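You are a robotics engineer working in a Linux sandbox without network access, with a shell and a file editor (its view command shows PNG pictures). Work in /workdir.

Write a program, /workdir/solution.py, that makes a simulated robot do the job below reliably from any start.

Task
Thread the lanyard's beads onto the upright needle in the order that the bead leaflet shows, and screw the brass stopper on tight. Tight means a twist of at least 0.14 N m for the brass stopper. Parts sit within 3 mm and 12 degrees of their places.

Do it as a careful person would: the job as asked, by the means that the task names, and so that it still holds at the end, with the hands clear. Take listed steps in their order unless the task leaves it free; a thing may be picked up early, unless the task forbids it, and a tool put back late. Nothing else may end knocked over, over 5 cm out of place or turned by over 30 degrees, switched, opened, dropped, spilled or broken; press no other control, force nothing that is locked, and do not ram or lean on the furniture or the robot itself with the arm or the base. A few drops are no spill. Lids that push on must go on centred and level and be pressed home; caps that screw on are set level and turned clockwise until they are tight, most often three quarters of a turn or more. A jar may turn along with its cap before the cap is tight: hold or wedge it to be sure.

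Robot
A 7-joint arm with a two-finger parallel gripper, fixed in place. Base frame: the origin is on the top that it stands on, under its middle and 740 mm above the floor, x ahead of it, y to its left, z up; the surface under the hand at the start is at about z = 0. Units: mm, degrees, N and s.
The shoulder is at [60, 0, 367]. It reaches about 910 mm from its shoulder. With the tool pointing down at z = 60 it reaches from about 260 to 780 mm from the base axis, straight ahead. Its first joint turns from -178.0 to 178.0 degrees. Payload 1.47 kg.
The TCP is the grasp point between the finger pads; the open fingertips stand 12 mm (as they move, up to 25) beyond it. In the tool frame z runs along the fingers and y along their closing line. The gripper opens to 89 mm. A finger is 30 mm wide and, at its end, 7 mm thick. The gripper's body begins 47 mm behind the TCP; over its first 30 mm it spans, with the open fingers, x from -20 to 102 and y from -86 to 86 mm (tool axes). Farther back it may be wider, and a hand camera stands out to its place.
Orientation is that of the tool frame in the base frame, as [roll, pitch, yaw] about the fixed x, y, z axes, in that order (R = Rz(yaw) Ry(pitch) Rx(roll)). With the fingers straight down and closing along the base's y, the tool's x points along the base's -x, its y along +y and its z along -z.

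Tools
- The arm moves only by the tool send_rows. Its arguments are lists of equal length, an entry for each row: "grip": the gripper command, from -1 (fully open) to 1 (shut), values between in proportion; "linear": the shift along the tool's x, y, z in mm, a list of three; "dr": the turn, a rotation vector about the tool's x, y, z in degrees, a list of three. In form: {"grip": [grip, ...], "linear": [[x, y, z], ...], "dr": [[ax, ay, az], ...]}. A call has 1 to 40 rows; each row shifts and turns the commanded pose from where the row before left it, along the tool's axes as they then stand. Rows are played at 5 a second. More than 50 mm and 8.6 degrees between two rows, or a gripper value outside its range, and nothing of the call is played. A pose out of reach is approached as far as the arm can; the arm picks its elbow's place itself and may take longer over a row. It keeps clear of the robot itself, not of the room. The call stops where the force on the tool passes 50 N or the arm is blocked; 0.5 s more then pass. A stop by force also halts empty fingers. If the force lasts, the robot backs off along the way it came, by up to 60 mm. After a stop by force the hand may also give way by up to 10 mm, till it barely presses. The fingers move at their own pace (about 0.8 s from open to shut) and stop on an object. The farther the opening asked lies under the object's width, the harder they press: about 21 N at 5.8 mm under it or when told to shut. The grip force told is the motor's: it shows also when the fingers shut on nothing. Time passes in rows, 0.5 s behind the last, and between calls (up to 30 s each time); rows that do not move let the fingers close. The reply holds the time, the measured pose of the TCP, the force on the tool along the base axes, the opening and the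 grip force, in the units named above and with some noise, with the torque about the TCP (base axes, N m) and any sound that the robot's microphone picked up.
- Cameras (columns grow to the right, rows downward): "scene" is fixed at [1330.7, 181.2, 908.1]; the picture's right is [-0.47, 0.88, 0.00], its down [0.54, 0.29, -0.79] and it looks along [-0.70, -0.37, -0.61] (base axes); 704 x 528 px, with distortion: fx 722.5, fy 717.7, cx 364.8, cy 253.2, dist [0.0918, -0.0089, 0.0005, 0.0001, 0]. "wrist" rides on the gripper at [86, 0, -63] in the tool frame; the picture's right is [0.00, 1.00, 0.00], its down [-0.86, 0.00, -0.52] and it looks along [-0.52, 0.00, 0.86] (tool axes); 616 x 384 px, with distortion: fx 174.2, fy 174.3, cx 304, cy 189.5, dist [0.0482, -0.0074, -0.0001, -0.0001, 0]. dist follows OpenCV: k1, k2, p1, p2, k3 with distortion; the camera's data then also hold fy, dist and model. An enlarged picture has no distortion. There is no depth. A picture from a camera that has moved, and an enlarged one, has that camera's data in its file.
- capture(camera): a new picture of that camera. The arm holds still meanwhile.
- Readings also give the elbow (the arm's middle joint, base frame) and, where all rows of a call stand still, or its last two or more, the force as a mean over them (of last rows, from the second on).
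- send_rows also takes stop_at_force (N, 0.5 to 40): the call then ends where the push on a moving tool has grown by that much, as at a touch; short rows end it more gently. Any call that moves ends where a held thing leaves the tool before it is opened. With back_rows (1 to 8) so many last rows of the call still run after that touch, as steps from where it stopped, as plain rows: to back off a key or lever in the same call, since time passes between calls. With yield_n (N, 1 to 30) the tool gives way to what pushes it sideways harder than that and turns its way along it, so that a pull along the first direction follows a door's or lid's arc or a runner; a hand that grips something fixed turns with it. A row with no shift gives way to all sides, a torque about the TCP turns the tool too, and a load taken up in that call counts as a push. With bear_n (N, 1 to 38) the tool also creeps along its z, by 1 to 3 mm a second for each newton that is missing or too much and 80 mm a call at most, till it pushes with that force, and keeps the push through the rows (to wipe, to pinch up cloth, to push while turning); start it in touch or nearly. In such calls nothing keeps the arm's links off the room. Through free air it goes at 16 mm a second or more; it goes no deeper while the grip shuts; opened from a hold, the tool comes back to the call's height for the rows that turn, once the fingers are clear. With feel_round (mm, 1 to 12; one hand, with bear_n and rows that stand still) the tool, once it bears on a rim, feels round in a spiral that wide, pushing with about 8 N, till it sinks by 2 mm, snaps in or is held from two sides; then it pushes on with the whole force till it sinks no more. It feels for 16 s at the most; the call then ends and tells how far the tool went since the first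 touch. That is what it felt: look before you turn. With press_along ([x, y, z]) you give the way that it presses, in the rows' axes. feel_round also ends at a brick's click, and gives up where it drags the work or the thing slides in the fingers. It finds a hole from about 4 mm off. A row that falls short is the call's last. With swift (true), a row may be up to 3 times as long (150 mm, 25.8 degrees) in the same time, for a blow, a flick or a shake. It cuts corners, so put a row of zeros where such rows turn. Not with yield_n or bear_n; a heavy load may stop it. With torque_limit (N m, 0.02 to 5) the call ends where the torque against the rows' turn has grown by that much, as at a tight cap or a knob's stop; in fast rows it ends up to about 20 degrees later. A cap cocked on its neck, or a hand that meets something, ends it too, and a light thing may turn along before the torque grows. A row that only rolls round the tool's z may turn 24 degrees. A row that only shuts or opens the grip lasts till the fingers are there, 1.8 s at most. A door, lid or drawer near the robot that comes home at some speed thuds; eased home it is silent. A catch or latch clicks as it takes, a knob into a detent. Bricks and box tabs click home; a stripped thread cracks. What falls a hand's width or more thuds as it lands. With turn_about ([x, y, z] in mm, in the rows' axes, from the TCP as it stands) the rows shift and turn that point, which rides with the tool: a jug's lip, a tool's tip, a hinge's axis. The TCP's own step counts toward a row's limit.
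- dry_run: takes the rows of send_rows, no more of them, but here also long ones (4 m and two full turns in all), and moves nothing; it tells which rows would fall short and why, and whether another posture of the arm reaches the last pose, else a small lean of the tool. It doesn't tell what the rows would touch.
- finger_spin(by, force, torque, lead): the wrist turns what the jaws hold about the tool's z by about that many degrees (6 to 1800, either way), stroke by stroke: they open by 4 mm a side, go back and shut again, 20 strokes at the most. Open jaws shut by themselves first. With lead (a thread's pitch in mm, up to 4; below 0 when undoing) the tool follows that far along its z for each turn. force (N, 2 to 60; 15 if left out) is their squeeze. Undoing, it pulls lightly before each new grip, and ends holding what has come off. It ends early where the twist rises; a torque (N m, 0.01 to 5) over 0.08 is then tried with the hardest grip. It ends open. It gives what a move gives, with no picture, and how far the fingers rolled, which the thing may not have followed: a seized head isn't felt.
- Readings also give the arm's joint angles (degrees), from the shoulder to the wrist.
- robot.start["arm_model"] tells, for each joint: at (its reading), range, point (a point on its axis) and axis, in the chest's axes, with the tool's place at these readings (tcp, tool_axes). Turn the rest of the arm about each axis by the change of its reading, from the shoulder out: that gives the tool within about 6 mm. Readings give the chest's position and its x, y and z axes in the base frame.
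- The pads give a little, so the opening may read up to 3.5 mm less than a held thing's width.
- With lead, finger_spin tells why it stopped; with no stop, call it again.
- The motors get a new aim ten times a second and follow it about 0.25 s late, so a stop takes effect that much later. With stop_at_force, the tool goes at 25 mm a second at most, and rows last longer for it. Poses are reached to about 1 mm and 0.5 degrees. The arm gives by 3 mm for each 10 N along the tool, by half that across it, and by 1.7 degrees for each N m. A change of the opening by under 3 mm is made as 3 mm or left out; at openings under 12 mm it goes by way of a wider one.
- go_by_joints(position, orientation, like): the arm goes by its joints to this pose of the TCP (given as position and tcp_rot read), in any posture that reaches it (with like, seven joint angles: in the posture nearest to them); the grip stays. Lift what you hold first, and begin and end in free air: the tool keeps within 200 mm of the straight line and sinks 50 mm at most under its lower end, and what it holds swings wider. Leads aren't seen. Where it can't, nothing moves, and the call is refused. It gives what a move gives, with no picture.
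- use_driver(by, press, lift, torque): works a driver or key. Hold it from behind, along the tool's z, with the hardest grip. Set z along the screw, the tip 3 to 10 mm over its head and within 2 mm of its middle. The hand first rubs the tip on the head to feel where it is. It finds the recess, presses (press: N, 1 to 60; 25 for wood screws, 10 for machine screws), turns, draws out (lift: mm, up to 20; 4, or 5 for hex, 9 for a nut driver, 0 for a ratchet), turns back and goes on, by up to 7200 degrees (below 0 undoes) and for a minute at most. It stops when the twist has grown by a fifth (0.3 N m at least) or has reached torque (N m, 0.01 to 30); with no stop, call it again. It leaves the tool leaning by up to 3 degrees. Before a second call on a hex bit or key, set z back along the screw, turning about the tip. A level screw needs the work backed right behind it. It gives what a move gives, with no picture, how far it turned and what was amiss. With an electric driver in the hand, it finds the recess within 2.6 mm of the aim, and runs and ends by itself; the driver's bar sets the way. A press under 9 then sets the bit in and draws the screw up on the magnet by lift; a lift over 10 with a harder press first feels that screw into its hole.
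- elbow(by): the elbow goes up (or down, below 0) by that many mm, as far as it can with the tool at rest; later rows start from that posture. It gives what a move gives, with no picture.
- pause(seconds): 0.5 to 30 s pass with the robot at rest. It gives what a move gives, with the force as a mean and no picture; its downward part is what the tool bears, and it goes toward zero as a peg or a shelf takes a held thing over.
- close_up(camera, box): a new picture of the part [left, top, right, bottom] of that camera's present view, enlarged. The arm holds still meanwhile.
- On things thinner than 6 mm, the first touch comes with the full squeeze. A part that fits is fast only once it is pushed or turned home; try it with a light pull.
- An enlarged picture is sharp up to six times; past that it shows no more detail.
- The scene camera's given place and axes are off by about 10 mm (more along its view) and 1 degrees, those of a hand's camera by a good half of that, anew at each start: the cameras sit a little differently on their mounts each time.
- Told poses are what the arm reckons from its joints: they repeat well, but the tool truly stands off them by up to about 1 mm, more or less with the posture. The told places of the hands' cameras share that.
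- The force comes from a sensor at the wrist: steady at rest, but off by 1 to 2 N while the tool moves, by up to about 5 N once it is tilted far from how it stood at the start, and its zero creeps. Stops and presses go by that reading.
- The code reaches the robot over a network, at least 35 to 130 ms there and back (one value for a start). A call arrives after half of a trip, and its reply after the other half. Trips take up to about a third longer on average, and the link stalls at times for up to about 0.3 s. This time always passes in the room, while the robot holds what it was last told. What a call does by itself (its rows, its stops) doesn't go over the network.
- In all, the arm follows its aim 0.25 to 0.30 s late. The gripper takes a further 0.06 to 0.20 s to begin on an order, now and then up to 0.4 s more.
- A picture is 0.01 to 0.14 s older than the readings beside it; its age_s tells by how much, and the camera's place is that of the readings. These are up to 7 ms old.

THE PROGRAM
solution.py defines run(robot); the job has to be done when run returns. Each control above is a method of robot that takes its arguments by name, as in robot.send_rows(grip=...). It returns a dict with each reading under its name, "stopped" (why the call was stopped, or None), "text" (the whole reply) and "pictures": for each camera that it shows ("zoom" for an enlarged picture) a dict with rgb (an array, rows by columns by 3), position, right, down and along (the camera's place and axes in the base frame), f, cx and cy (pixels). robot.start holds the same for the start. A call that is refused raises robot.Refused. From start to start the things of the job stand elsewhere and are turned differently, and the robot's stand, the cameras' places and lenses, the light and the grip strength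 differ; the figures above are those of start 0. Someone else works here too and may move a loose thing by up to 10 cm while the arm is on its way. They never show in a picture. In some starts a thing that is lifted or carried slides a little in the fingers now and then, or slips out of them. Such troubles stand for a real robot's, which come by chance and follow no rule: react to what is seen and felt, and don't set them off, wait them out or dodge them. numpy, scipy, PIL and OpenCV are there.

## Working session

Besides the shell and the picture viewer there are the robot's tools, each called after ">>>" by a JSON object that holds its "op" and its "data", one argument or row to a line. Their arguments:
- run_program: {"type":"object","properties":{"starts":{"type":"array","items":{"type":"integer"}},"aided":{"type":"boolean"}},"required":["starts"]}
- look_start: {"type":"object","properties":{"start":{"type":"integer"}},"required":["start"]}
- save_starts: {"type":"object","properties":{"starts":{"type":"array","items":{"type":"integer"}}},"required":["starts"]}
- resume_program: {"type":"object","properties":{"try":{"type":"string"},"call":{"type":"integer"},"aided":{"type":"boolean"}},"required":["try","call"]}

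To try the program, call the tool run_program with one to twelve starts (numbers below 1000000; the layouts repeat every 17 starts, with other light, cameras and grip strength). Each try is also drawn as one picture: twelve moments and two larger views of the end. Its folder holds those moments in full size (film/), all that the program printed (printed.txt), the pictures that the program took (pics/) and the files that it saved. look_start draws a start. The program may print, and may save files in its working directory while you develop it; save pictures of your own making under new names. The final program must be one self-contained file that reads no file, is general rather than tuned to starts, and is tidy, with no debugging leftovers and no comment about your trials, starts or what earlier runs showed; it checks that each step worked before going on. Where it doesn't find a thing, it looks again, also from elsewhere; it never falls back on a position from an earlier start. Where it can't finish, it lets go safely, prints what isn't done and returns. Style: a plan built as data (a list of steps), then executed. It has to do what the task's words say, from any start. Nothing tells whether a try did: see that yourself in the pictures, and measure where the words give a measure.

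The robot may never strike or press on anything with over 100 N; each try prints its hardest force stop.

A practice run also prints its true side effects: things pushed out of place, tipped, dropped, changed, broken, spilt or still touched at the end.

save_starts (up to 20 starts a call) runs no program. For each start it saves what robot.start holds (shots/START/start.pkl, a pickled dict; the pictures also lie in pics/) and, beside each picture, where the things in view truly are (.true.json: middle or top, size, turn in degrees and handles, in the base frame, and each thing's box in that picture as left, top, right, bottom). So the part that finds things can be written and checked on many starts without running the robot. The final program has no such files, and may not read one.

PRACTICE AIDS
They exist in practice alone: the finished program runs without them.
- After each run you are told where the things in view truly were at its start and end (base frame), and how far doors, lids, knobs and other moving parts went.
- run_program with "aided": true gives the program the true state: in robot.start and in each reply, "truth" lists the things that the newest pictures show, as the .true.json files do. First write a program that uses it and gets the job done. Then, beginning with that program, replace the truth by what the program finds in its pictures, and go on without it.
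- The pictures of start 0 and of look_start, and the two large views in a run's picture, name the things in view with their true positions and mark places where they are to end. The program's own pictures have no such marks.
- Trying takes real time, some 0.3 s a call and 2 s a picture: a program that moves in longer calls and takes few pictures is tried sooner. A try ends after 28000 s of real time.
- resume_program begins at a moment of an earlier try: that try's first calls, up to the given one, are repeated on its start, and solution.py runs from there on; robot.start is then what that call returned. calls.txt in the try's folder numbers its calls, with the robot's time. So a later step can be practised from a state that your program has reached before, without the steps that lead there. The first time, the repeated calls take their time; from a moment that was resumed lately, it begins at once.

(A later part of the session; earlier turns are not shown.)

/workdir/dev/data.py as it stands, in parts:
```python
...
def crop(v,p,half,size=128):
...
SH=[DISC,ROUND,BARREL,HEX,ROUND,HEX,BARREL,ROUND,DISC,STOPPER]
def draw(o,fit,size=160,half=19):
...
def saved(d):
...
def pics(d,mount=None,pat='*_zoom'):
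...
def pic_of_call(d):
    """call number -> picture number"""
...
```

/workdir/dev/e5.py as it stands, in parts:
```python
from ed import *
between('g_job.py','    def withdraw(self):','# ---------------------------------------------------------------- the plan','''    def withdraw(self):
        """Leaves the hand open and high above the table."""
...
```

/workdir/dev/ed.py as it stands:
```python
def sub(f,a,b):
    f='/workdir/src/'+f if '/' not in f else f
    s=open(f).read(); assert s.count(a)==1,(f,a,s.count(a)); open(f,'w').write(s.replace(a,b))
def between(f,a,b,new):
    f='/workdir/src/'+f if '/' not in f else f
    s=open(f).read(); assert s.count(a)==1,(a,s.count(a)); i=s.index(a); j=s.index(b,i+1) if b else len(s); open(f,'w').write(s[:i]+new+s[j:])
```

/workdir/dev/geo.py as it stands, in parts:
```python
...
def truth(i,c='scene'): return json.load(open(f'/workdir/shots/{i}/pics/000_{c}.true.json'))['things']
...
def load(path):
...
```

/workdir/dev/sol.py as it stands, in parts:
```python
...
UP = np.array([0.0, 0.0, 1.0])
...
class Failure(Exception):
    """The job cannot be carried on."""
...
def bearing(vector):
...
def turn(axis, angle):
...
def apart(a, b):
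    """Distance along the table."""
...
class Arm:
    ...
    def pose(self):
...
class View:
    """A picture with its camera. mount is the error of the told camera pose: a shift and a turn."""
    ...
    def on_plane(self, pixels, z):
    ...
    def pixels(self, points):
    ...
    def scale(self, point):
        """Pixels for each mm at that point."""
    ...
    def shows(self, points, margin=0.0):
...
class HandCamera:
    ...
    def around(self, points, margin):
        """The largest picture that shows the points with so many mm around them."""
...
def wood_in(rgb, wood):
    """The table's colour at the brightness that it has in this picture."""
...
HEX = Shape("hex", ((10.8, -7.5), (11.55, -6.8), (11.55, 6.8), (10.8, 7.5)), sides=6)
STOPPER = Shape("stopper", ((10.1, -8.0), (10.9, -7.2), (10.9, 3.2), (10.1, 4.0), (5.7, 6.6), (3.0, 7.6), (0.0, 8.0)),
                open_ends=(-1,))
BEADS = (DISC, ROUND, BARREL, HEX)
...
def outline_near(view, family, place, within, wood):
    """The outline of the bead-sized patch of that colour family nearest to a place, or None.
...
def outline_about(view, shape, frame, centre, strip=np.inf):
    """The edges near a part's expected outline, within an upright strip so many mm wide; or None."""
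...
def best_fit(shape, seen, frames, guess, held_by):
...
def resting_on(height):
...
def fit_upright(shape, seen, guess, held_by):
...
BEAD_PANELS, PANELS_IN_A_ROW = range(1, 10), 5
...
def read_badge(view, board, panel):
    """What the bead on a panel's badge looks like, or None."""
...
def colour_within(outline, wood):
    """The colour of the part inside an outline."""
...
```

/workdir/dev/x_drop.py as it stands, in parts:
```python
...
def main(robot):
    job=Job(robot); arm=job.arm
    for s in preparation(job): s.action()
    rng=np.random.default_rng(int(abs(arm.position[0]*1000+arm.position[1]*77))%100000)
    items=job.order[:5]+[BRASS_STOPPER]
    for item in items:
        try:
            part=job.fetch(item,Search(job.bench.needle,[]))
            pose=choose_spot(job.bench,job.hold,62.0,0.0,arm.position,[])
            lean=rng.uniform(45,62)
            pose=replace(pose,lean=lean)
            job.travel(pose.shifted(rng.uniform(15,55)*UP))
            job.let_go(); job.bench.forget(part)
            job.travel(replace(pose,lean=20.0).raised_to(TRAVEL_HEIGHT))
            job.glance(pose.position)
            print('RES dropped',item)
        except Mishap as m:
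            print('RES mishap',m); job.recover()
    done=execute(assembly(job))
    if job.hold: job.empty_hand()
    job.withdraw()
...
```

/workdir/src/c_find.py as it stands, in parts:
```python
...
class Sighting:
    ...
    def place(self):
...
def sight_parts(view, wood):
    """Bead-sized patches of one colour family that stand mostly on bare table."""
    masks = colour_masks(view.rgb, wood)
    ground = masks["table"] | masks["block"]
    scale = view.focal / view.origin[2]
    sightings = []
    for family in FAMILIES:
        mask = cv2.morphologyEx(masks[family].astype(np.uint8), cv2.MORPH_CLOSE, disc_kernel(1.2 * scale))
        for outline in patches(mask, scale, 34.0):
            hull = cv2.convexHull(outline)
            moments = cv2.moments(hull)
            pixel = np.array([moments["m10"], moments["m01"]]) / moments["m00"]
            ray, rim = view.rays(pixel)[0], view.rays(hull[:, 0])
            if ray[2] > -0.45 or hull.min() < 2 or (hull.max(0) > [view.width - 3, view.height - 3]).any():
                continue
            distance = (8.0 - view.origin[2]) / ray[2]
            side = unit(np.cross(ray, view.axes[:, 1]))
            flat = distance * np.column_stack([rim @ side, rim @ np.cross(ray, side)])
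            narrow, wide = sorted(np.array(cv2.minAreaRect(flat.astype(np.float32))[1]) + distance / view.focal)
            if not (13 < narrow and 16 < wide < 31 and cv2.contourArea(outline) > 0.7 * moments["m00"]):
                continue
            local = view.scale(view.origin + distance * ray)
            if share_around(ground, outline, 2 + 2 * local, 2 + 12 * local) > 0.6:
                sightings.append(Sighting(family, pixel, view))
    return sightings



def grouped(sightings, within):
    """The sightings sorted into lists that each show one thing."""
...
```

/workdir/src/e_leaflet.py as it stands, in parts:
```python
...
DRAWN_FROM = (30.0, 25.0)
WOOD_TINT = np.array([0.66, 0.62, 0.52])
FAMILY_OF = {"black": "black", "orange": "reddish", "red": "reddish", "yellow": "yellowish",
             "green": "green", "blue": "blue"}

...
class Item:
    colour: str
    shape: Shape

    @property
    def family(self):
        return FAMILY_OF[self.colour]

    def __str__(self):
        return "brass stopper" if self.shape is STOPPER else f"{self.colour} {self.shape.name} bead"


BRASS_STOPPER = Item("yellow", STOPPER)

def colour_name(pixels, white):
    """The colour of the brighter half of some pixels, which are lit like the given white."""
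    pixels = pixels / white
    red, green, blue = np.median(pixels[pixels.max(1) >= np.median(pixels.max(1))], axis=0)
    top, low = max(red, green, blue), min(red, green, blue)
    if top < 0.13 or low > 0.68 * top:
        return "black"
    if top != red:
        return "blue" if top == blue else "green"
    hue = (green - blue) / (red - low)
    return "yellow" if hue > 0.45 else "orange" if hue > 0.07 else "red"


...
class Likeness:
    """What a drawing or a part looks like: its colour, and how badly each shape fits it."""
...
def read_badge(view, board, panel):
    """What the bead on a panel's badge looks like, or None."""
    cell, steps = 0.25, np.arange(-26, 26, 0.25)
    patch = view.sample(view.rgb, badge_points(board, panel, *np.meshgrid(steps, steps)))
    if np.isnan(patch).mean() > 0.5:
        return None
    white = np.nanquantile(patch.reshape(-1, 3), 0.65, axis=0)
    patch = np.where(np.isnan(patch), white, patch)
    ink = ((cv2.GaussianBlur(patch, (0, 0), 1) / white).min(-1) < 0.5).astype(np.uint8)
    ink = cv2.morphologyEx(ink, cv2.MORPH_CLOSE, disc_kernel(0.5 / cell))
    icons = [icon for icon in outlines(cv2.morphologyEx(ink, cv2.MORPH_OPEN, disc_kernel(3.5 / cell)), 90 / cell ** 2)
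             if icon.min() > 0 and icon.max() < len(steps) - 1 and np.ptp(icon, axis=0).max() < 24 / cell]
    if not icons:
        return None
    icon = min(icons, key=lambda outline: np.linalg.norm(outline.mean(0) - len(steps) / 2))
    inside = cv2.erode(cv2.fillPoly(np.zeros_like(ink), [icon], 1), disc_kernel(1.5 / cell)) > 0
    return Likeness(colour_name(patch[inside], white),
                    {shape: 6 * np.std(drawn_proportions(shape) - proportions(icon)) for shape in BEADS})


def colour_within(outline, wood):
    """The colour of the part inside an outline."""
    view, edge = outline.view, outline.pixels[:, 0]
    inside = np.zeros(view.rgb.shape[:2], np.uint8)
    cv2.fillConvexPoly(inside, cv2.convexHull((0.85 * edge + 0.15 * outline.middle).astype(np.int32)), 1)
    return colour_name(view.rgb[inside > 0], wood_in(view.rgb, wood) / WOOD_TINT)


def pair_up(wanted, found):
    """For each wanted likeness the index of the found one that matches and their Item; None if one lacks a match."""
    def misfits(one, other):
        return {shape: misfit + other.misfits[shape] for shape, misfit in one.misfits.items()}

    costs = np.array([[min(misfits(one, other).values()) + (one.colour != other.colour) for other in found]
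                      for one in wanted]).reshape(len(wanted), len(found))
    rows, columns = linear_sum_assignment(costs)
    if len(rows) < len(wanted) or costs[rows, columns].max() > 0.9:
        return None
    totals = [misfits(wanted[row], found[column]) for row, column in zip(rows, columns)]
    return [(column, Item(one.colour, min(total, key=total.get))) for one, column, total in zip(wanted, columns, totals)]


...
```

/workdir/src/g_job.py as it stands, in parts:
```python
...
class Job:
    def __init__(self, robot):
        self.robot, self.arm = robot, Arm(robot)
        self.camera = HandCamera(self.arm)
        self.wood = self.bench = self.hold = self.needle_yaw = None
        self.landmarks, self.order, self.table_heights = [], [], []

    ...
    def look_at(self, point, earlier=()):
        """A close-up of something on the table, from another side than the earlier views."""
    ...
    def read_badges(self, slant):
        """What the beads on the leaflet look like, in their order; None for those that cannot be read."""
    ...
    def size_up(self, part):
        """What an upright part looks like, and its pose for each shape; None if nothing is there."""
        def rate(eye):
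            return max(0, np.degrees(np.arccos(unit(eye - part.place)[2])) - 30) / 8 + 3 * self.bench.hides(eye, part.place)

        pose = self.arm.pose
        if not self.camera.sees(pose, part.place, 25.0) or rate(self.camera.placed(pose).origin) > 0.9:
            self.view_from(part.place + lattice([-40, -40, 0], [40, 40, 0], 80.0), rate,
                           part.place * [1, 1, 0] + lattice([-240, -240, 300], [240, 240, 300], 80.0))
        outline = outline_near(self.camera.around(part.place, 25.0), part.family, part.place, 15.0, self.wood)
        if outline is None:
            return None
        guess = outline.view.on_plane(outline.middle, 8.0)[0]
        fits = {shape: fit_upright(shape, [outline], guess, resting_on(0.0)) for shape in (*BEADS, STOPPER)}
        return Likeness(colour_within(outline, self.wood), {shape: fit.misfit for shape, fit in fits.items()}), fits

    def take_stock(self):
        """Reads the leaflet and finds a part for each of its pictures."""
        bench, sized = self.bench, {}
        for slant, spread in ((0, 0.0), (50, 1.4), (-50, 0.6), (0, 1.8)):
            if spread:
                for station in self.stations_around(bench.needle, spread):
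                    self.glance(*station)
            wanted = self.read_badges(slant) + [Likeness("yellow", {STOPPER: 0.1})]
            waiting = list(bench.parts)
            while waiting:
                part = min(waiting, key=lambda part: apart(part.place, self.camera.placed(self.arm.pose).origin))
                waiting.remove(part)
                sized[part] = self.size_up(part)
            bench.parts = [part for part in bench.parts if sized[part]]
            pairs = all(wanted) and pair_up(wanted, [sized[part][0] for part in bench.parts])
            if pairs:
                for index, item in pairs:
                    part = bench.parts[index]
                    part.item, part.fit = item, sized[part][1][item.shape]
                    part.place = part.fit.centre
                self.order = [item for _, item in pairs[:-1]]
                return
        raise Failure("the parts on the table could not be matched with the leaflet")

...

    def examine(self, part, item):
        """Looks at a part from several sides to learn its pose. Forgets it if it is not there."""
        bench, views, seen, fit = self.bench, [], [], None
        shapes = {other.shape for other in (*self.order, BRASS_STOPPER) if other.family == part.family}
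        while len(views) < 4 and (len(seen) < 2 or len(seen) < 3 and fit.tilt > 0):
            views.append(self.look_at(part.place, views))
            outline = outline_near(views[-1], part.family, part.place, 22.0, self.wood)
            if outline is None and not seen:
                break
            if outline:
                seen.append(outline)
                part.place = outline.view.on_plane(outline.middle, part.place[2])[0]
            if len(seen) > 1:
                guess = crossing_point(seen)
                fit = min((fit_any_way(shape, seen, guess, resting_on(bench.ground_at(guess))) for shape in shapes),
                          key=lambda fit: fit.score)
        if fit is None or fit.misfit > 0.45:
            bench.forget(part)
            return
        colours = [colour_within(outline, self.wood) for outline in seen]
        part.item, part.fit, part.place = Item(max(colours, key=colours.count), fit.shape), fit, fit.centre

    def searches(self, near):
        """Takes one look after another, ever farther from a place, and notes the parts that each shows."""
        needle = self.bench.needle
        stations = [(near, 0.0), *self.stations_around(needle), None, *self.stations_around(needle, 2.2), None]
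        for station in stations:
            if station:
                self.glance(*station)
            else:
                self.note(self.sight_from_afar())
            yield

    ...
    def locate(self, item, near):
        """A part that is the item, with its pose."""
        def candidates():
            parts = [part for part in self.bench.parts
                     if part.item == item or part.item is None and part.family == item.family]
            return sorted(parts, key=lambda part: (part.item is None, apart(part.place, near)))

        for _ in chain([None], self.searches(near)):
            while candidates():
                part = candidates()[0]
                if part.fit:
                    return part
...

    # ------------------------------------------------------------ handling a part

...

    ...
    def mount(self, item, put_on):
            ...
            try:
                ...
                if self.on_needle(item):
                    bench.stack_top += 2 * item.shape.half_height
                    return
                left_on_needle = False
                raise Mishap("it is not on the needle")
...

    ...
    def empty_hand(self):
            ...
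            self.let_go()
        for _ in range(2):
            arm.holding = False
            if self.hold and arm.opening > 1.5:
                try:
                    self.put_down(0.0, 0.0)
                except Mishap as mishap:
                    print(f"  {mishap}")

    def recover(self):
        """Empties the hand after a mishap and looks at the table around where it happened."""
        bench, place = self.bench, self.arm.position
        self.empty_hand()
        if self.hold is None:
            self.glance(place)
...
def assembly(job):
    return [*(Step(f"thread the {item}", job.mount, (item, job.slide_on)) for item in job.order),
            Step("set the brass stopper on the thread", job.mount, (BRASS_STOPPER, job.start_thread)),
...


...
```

```bash
cd /workdir/dev; cat > t21.py <<'EOF'
from data import *
from PIL import Image
ims=[]
r='024_start150'; S=saved(r); e=S[-1]; P=pics(r,e['mount']); pc=pic_of_call(r); p=np.array([597,-212,12.])
for c in (226,227,234,235,240,242,244):
    v=P[pc[c]]
    if v.shows(p,5): ims.append(crop(v,p,30,200))
for c in (240,242,244):
    v=P[pc[c]]; o=outline_near(v,'black',p,22.,e['wood']); print(c,colour_within(o,e['wood']), wood_in(v.rgb,e['wood']))
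r='024_start156'; S=saved(r); e=S[-1]; P=pics(r,e['mount']); pc=pic_of_call(r); p=np.array([549,-370,7.5])
for c in sorted(pc):
    v=P.get(pc[c])
    if v and 20<c<170 and v.shows(p,40) and v.scale(p)>2.5 and np.linalg.norm(v.pixels(p)-[308,192])<60:
        o=outline_near(v,'green',p,15.,e['wood']); print(c,end=' ')
        f=fit_upright(HEX,[o],p,resting_on(0.)); ims.append(draw(o,f,200)); print(f.misfit,f.centre,len(o.pixels))
while len(ims)%6: ims.append(ims[0]*0)
Image.fromarray(np.vstack([np.hstack(ims[i:i+6]) for i in range(0,len(ims),6)])).save('o.png')
EOF
python3 t21.py
```

```text
240 black [144.64 120.22  85.47]
242 yellow [146.21 121.52  86.4 ]
244 yellow [160.32 133.25  94.74]
29 0.4767724064552001 [ 548.56 -368.48    7.47] 48
156 0.14600792537338067 [ 548.71 -368.9     7.51] 64
161 0.0826235966089015 [ 548.06 -369.38    7.5 ] 45
163 0.18766231250508011 [ 548.39 -368.94    7.47] 44
168 0.10592828226485755 [ 548.15 -369.35    7.49] 44
```

View /workdir/dev/o.png

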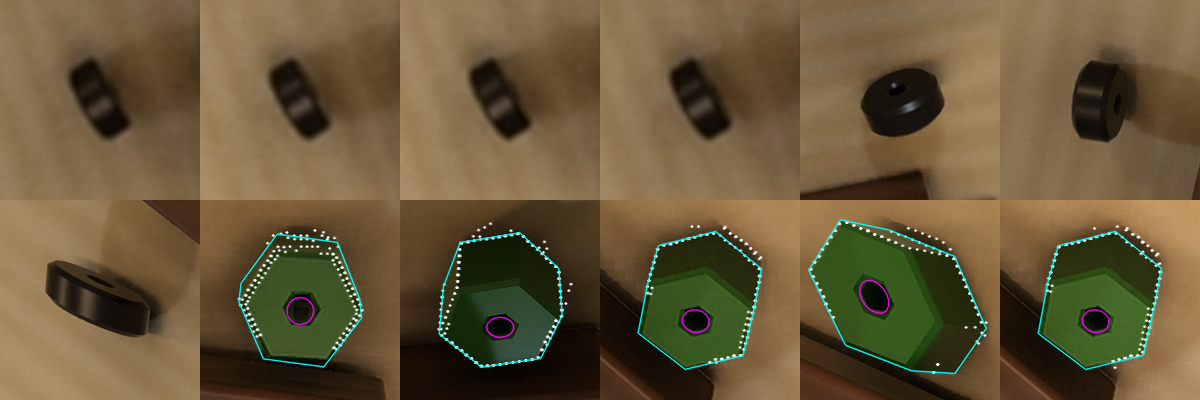

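```bash
cd /workdir/dev; cat > ds_size.py <<'EOF'
from data import *
import re,os
def build():
    out=[]
    for d in sorted(glob.glob('/workdir/runs/01[5679]_*')+glob.glob('/workdir/runs/02[1245-9]_*')):
        r=d.split('/')[-1]; n=int(r.split('start')[1])
        try: S=saved(r); e=[s for s in S if s['tag']=='stock'][0]
        except Exception: continue
        pc=pic_of_call(r); T=[t for t in truth(n%17) if t['name'].endswith('bead') or 'stopper' in t['name']]
        c=None
        for l in open(d+'/log.txt'):
            m=re.match(r'\s+#(\d+) pic',l)
            if m: c=int(m.group(1))
            m=re.match(r'\s+>> size (\w+) \[\s*(\S+)\s+(\S+)\s*\]',l)
            if m:
                p=np.array([float(m.group(2)),float(m.group(3)),8.]); t=min(T,key=lambda t:apart(t['centre'],p))
                f=glob.glob(d+'/pics/%03d_zoom.png'%pc[c])
                if f and apart(t['centre'],p)<10: out.append(dict(run=r,c=c,file=f[0],mount=e['mount'],wood=e['wood'],family=m.group(1),place=p,true=t))
    pickle.dump(out,open('ds_size.pkl','wb')); print(len(out))
if __name__=='__main__': build()
EOF
python3 ds_size.py
cat > t22.py <<'EOF'
from data import *
from multiprocessing import Pool
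D=pickle.load(open('ds_size.pkl','rb'))
ALL=(*BEADS,STOPPER)
def one(d):
    v=View(load(d['file']),d['mount']); o=outline_near(v,d['family'],d['place'],15.,d['wood'])
    if o is None: return None
    g=v.on_plane(o.middle,8.)[0]; res=[]
    fits=[fit_upright(s,[o],g,resting_on(0.)) for s in ALL]; res.append([f.misfit for f in fits])
    for k in range(2):
        new=[]
        for f in fits:
            o2=outline_about(v,f.shape,f.frame,f.centre)
            new.append(fit_upright(f.shape,[o2],f.centre,resting_on(0.)) if o2 else f)
        fits=new; res.append([f.misfit for f in fits])
    return np.array(res)
if __name__=='__main__':
    R=Pool(2).map(one,D); pickle.dump(R,open('r22.pkl','wb'))
    idx={'disc':0,'round':1,'barrel':2,'hex':3,'brass':4}
    for name,f in (('base',lambda r:r[0]),('ref1',lambda r:r[1]),('ref2',lambda r:r[2]),('min',lambda r:r.min(0)),('mean01',lambda r:r[:2].mean(0))):
        M=[]
        for d,r in zip(D,R):
            if r is None: continue
            m=f(r); i=idx[d['true']['name'].split()[0]]; M.append((np.delete(m,i).min()-m[i],m[i],d['run'][-3:],d['true']['name'][:3]))
        M.sort(); print(name,len(M),'median margin %.2f'%M[len(M)//2][0],'worst true %.2f'%max(m[1] for m in M),[('%.2f %.2f %s %s'%m) for m in M[:8]])
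EOF
OMP_NUM_THREADS=1 python3 t22.py
```

```text
300
base 300 median margin 0.26 worst true 0.47 ['-0.24 0.47 156 hex', '-0.03 0.42 139 hex', '-0.01 0.37 122 hex', '0.02 0.22 133 dis', '0.06 0.18 149 bra', '0.06 0.17 140 hex', '0.08 0.15 133 bra', '0.08 0.14 122 dis']
ref1 300 median margin 0.23 worst true 0.49 ['-0.24 0.49 156 hex', '-0.19 0.44 122 hex', '-0.17 0.46 139 hex', '-0.06 0.27 150 dis', '0.03 0.19 140 hex', '0.04 0.22 127 bra', '0.04 0.23 133 dis', '0.06 0.14 122 dis']
ref2 300 median margin 0.22 worst true 0.48 ['-0.25 0.48 156 hex', '-0.19 0.41 122 hex', '-0.17 0.44 139 hex', '-0.02 0.23 150 dis', '0.04 0.22 133 dis', '0.06 0.11 119 dis', '0.06 0.17 140 hex', '0.07 0.25 144 bra']
min 300 median margin 0.23 worst true 0.47 ['-0.24 0.47 156 hex', '-0.15 0.42 139 hex', '-0.15 0.37 122 hex', '0.02 0.22 133 dis', '0.05 0.16 150 dis', '0.06 0.17 140 hex', '0.07 0.13 122 dis', '0.07 0.16 149 bra']
mean01 300 median margin 0.26 worst true 0.48 ['-0.24 0.48 156 hex', '-0.10 0.44 139 hex', '-0.10 0.41 122 hex', '0.03 0.23 133 dis', '0.05 0.18 140 hex', '0.06 0.22 150 dis', '0.07 0.14 122 dis', '0.07 0.18 127 bra']
```

```bash
cd /workdir/dev; cat > t23.py <<'EOF'
from data import *
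from PIL import Image
D=pickle.load(open('ds_size.pkl','rb')); ims=[]
for d in D:
    if d['run'][-3:] in('156','139','122') and d['family']=='green':
        v=View(load(d['file']),d['mount']); o=outline_near(v,d['family'],d['place'],15.,d['wood']); t=d['true']
        g=v.on_plane(o.middle,8.)[0]; f=fit_upright(HEX,[o],g,resting_on(0.)); print(f.centre,bearing(f.frame[:,0]),f.misfit,t['centre'],t['yaw'],v.origin,v.scale(g))
        c=np.array([*t['centre'][:2],7.5])
        for yaw in (t['yaw']+30,):
            ft=best_fit(HEX,[o],turn(UP,yaw)[None],g,resting_on(0.)); print(ft.centre,ft.misfit)
        ims+=[crop(v,c,19,300),draw(o,f,300),draw(o,ft,300)]
Image.fromarray(np.vstack([np.hstack(ims[i:i+3]) for i in range(0,9,3)])).save('o.png')
EOF
python3 t23.py
```

```text
[ 548.45 -368.86    7.49] 29.999999999999996 0.3695738866285497 [549.0, -370.0, 8.0] 94.0 [ 561.18 -456.42  368.41] 2.9537459162721706
[ 548.43 -367.92    7.5 ] 0.4728259920544557
[ 548.8 -368.6    7.5] 53.99999999999999 0.42071447471489654 [549.0, -370.0, 8.0] 94.0 [ 557.61 -461.64  367.34] 2.9482496869234076
[ 548.58 -368.65    7.51] 0.5064128090573339
[ 548.55 -368.39    7.46] 29.999999999999996 0.4689184515861277 [549.0, -370.0, 8.0] 94.0 [ 559.65 -462.24  371.94] 2.9144295021271605
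[ 548.34 -367.21    7.49] 0.5616279108945865
```

View /workdir/dev/o.png

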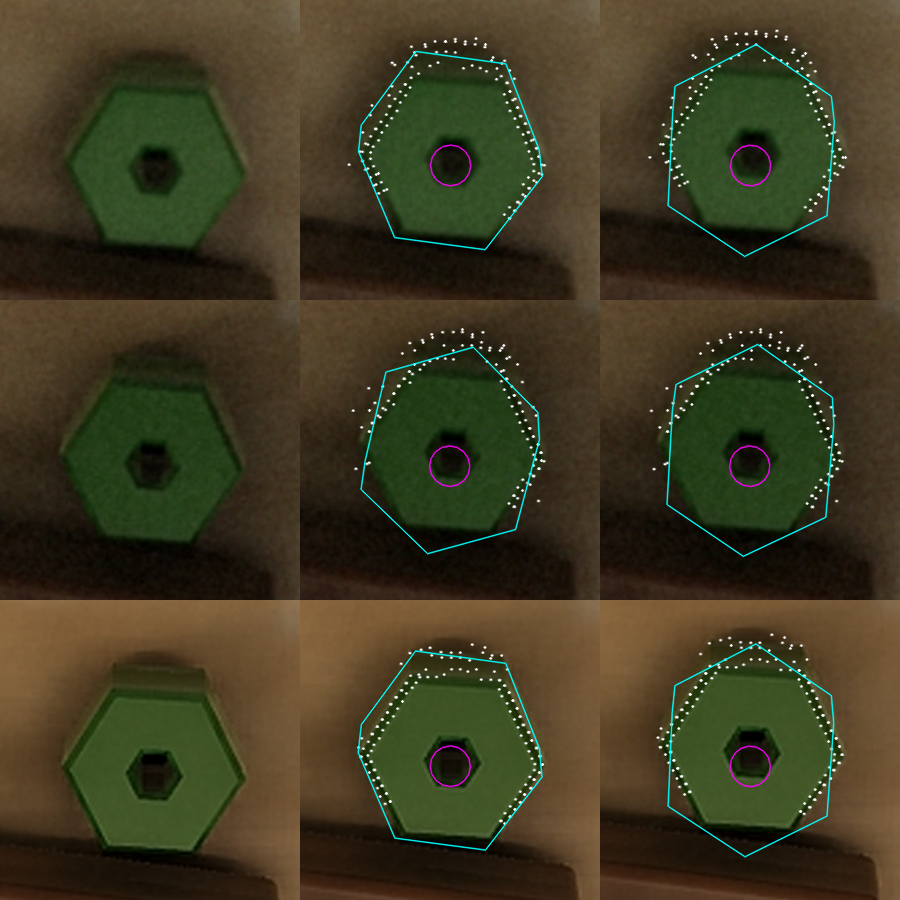

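```bash
cd /workdir/dev; cat > t24.py <<'EOF'
from data import *
import sol, collections
D=pickle.load(open('ds_size.pkl','rb')); H=collections.defaultdict(list); last=[]
g=sol.colour_name
def cn(pixels,white):
    p=pixels/white; r,gr,b=np.median(p[p.max(1)>=np.median(p.max(1))],axis=0); top,low=max(r,gr,b),min(r,gr,b)
    last[:]=[top,low/top,(gr-b)/max(r-low,1e-6)]; return g(pixels,white)
sol.colour_name=cn
for d in D:
    v=View(load(d['file']),d['mount']); o=outline_near(v,d['family'],d['place'],15.,d['wood'])
    c=sol.colour_within(o,d['wood']); H[(d['family'],c,d['true']['name'][:3])].append(list(last))
for k,v in sorted(H.items()): v=np.array(v); print(k,len(v),'top',v[:,0].min().round(2),v[:,0].max().round(2),'low/top',v[:,1].min().round(2),v[:,1].max().round(2),'hue',v[:,2].min().round(2),v[:,2].max().round(2))
# leaflet
H=collections.defaultdict(list)
for r in sorted({d['run'] for d in D}):
    S=saved(r); e=S[-1]; b=e['bench']; pc=pic_of_call(r); c0=min(d['c'] for d in D if d['run']==r); cs=[c for c in sorted(pc) if c<c0][-2:]
    d=glob.glob('/workdir/runs/'+r)[0]
    for c,cols in zip(cs,((0,1,2),(3,4))):
        v=View(load(d+'/pics/%03d_zoom.png'%pc[c]),e['mount'])
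        for p in BEAD_PANELS:
            if p%5 in cols:
                L=read_badge(v,b.board,p)
                if L: m=L.misfits; H[(p,L.colour)].append(list(last)+[min(x for s,x in m.items() if s is not SH[p-1])-m[SH[p-1]]])
for k,v in sorted(H.items()): v=np.array(v); print(k,len(v),'min',v.min(0).round(2),'max',v.max(0).round(2))
EOF
python3 t24.py
```

```text
('black', 'black', 'dis') 60 top 0.09 0.31 low/top 0.72 1.0 hue -28953.89 1.13
('blue', 'blue', 'bar') 30 top 0.49 0.61 low/top 0.17 0.47 hue -313874.3 -261152.01
('blue', 'blue', 'rou') 30 top 0.4 0.63 low/top 0.17 0.53 hue -322758.67 -223667.17
('green', 'green', 'hex') 30 top 0.34 0.52 low/top 0.4 0.66 hue 2.88 37.86
('reddish', 'orange', 'bar') 30 top 0.7 0.88 low/top 0.06 0.32 hue 0.15 0.24
('reddish', 'orange', 'rou') 30 top 0.67 0.87 low/top 0.07 0.24 hue 0.18 0.24
('reddish', 'red', 'rou') 30 top 0.45 0.61 low/top 0.17 0.48 hue -0.01 0.06
('yellowish', 'yellow', 'bra') 30 top 0.41 0.65 low/top 0.1 0.21 hue 0.66 0.75
('yellowish', 'yellow', 'hex') 30 top 0.66 0.82 low/top 0.07 0.39 hue 0.74 0.81
(1, 'black') 30 min [    0.16     0.84 -8759.89     0.39] max [   0.27    0.99 1014.37    0.42]
(2, 'orange') 30 min [0.89 0.11 0.13 0.15] max [0.92 0.16 0.16 0.2 ]
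(3, 'blue') 30 min [      0.44       0.26 -261472.2        0.49] max [      0.51       0.34 -236784.16       0.54]
(4, 'yellow') 30 min [0.68 0.15 0.67 0.1 ] max [0.77 0.2  0.71 0.15]
(5, 'red') 30 min [ 0.55  0.21 -0.03  0.12] max [0.61 0.25 0.01 0.16]
(6, 'green') 30 min [0.31 0.47 5.5  0.13] max [ 0.37  0.53 27.96  0.16]
(7, 'orange') 30 min [0.8  0.13 0.12 0.5 ] max [0.85 0.17 0.14 0.57]
(8, 'blue') 30 min [      0.49       0.24 -293360.06       0.14] max [      0.56       0.31 -276873.75       0.18]
(9, 'black') 30 min [    0.18     0.9  -5011.54     0.4 ] max [0.27 0.99 0.88 0.42]
```

```bash
cd /workdir/dev; cat > e1.py <<'EOF'
from ed import *
sub('e_leaflet.py','''WOOD_TINT = np.array([0.66, 0.62, 0.52])
''','''WOOD_TINT = np.array([0.66, 0.62, 0.52])
LEAST_DRAWN_ORANGE, LEAST_REAL_ORANGE = 0.065, 0.105
''')
sub('e_leaflet.py','''def colour_name(pixels, white):
    """The colour of the brighter half of some pixels, which are lit like the given white."""''','''def colour_name(pixels, white, least_orange):
    """The colour of the brighter half of some pixels, which are lit like the given white."""''')
sub('e_leaflet.py','if hue > 0.07 else','if hue > least_orange else')
sub('e_leaflet.py','colour_name(patch[inside], white),','colour_name(patch[inside], white, LEAST_DRAWN_ORANGE),')
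sub('e_leaflet.py','''    colour: str
    misfits: dict
''','''    colour: str
    misfits: dict

    @property
    def certainty(self):
        """Above zero where one shape fits well and clearly better than the others."""
        best, second = sorted(self.misfits.values())[:2]
        return second - 1.5 * best - 0.05
''')
between('e_leaflet.py','def colour_within(','def pair_up','''def colour_within(outline, family, wood):
    """Which colour of its family the part inside an outline has."""
    view, edge = outline.view, outline.pixels[:, 0]
    inside = np.zeros(view.rgb.shape[:2], np.uint8)
    cv2.fillConvexPoly(inside, cv2.convexHull((0.85 * edge + 0.15 * outline.middle).astype(np.int32)), 1)
    seen = colour_name(view.rgb[inside > 0], wood_in(view.rgb, wood) / WOOD_TINT, LEAST_REAL_ORANGE)
    return max((colour for colour in FAMILY_OF if FAMILY_OF[colour] == family), key=seen.__eq__)


def likeness_of(outline, family, wood):
    """What an upright part looks like, and its pose for each shape."""
    guess = outline.view.on_plane(outline.middle, 8.0)[0]
    fits = {shape: fit_upright(shape, [outline], guess, resting_on(0.0)) for shape in (*BEADS, STOPPER)}
    return Likeness(colour_within(outline, family, wood), {shape: fit.misfit for shape, fit in fits.items()}), fits


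''')
between('g_job.py','        outline = outline_near(self.camera.around(part.place, 25.0)','    def take_stock','''        views, findings = [], []
        while len(views) < 3 and all(likeness.certainty < 0 for likeness, _ in findings):
            views.append(self.look_at(part.place, views) if views else self.camera.around(part.place, 25.0))
            outline = outline_near(views[-1], part.family, part.place, 15.0, self.wood)
            if outline is None:
                break
            findings.append(likeness_of(outline, part.family, self.wood))
        return max(findings, key=lambda finding: finding[0].certainty, default=None)

''')
sub('g_job.py','''        """What an upright part looks like, and its pose for each shape; None if nothing is there."""
''','''        """The clearest likeness of a part, from several sides if it is in doubt; None if nothing is there."""
''')
sub('g_job.py','''                self.order = [item for _, item in pairs[:-1]]
''','''                self.wanted = [item for _, item in pairs]
''')
sub('g_job.py','self.landmarks, self.order, self.table_heights','self.landmarks, self.wanted, self.table_heights')
sub('g_job.py','''            wanted = self.read_badges(slant) + [''','''            drawn = self.read_badges(slant) + [''')
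sub('g_job.py','all(wanted) and pair_up(wanted,','all(drawn) and pair_up(drawn,')
sub('g_job.py','def examine(self, part, item):','def examine(self, part):')
sub('g_job.py','''        shapes = {other.shape for other in (*self.order, BRASS_STOPPER) if other.family == part.family}
''','''        items = [item for item in self.wanted if item.family == part.family]
        shapes = {item.shape for item in items}
''')
between('g_job.py','        colours = [colour_within(outline, self.wood)','    def searches','''        colours = [colour_within(outline, part.family, self.wood) for outline in seen]
        part.item = max((item for item in items if item.shape is fit.shape), key=lambda item: colours.count(item.colour))
        part.fit, part.place = fit, fit.centre

''')
between('g_job.py','        for _ in chain([None], self.searches(near)):','    # ------------------------------------------------------------ handling','''        for _ in range(2):
            for _ in chain([None], self.searches(near)):
                while candidates():
                    part = candidates()[0]
                    if part.fit:
                        return part
                    self.examine(part)
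            for part in self.bench.parts:
                if part.family == item.family:
                    part.item = part.fit = None
        raise Failure(f"the {item} was not found")

''')
sub('g_job.py','''        """A part that is the item, with its pose."""''','''        """A part that is the item, with its pose. Before a second search, its likes are put in doubt."""''')
sub('g_job.py','''                    bench.stack_top += 2 * item.shape.half_height
''','''                    bench.stack_top += 2 * item.shape.half_height
                    self.wanted.remove(item)
''')
sub('g_job.py','for item in job.order),','for item in job.wanted[:-1]),')
sub('c_find.py','''            if not (13 < narrow and 16 < wide < 31 and''','''            disc_on_edge = family == "black" and narrow > 9.5 and wide > 22
            if not ((narrow > 13 or disc_on_edge) and 16 < wide < 31 and''')
sub('c_find.py','''    return sightings



def grouped''','''    return sightings


def grouped''')
EOF
python3 e1.py; sed -i 's/job.order\[:5\]/job.wanted[:5]/' x_drop.py; sh build.sh; python3 -c "import sol"; cat > t25.py <<'EOF'
from data import *
r='024_start150'; S=saved(r); e=S[-1]; P=pics(r,e['mount']); pc=pic_of_call(r)
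for c in (226,227,234,235): print([(s.family,s.place.round()[:2].tolist()) for s in sight_parts(P[pc[c]],e['wood'])])
# false black sightings in survey pictures
for d in sorted(glob.glob('/workdir/runs/02[24]_*')):
    r=d.split('/')[-1]; n=int(r[-3:]); e=saved(r)[-1]
    fs=sorted(glob.glob(d+'/pics/*_zoom.png'))[:8]; T=[t['centre'] for t in truth(n%17) if 'disc' in t['name']]
    bad=[s.place.round()[:2].tolist() for f in fs for s in sight_parts(View(load(f),e['mount']),e['wood']) if s.family=='black' and min(apart(s.place,t) for t in T)>12]
    if bad: print(r,e['bench'].needle.round(),bad)
EOF
python3 t25.py
```

```text
[('black', [597.0, -212.0]), ('black', [605.0, -279.0])]
[('yellowish', [420.0, -490.0]), ('blue', [512.0, -289.0]), ('black', [597.0, -212.0]), ('black', [606.0, -278.0])]
[('black', [597.0, -212.0]), ('black', [606.0, -279.0])]
[('yellowish', [420.0, -491.0]), ('blue', [512.0, -289.0]), ('black', [597.0, -212.0]), ('black', [606.0, -279.0])]
022_start135 [ 365. -275.    0.] [[409.0, -272.0], [320.0, -276.0], [318.0, -275.0]]
022_start141 [ 615. -325.    0.] [[660.0, -321.0], [670.0, -202.0], [571.0, -324.0], [660.0, -321.0], [670.0, -202.0]]
022_start143 [275. 466.   0.] [[271.0, 508.0]]
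022_start144 [ 565. -226.    0.] [[609.0, -223.0], [768.0, -229.0], [768.0, -229.0]]
022_start145 [ 564. -226.    0.] [[519.0, -222.0], [609.0, -222.0], [519.0, -223.0], [608.0, -222.0], [547.0, -270.0], [546.0, -272.0]]
022_start146 [ 516. -274.    0.] [[103.0, 57.0]]
024_start147 [523. 134.   0.] [[490.0, 105.0], [553.0, 169.0], [554.0, 170.0]]
024_start148 [ 414. -325.    0.] [[456.0, -323.0], [369.0, -324.0], [458.0, -322.0], [370.0, -325.0]]
024_start149 [324. 416.   0.] [[319.0, 460.0]]
024_start150 [ 565. -275.    0.] [[520.0, -273.0], [610.0, -271.0], [520.0, -273.0], [609.0, -270.0]]
024_start151 [524. 134.   0.] [[680.0, 297.0], [680.0, 297.0], [495.0, 100.0]]
024_start152 [ 366. -275.    0.] [[321.0, -271.0], [410.0, -271.0], [326.0, -275.0], [322.0, -275.0]]
024_start153 [ 514. -326.    0.] [[558.0, -323.0], [468.0, -324.0], [558.0, -323.0], [35.0, -622.0], [472.0, -328.0], [473.0, -328.0]]
024_start154 [ 169. -559.    0.] [[204.0, -588.0], [140.0, -524.0], [204.0, -587.0]]
024_start155 [ 616. -326.    0.] [[571.0, -323.0], [661.0, -323.0], [661.0, -323.0], [733.0, -313.0], [662.0, -326.0], [662.0, -326.0], [577.0, -326.0]]
024_start156 [ 565. -325.    0.] [[114.0, 7.0], [610.0, -321.0], [570.0, -202.0]]
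024_start157 [ 275. -594.    0.] [[309.0, -624.0], [246.0, -560.0], [310.0, -623.0], [303.0, -627.0], [205.0, -607.0], [307.0, -628.0], [206.0, -607.0]]
024_start158 [ 615. -325.    0.] [[570.0, -322.0], [659.0, -321.0], [668.0, -200.0], [721.0, -232.0], [669.0, -201.0]]
```

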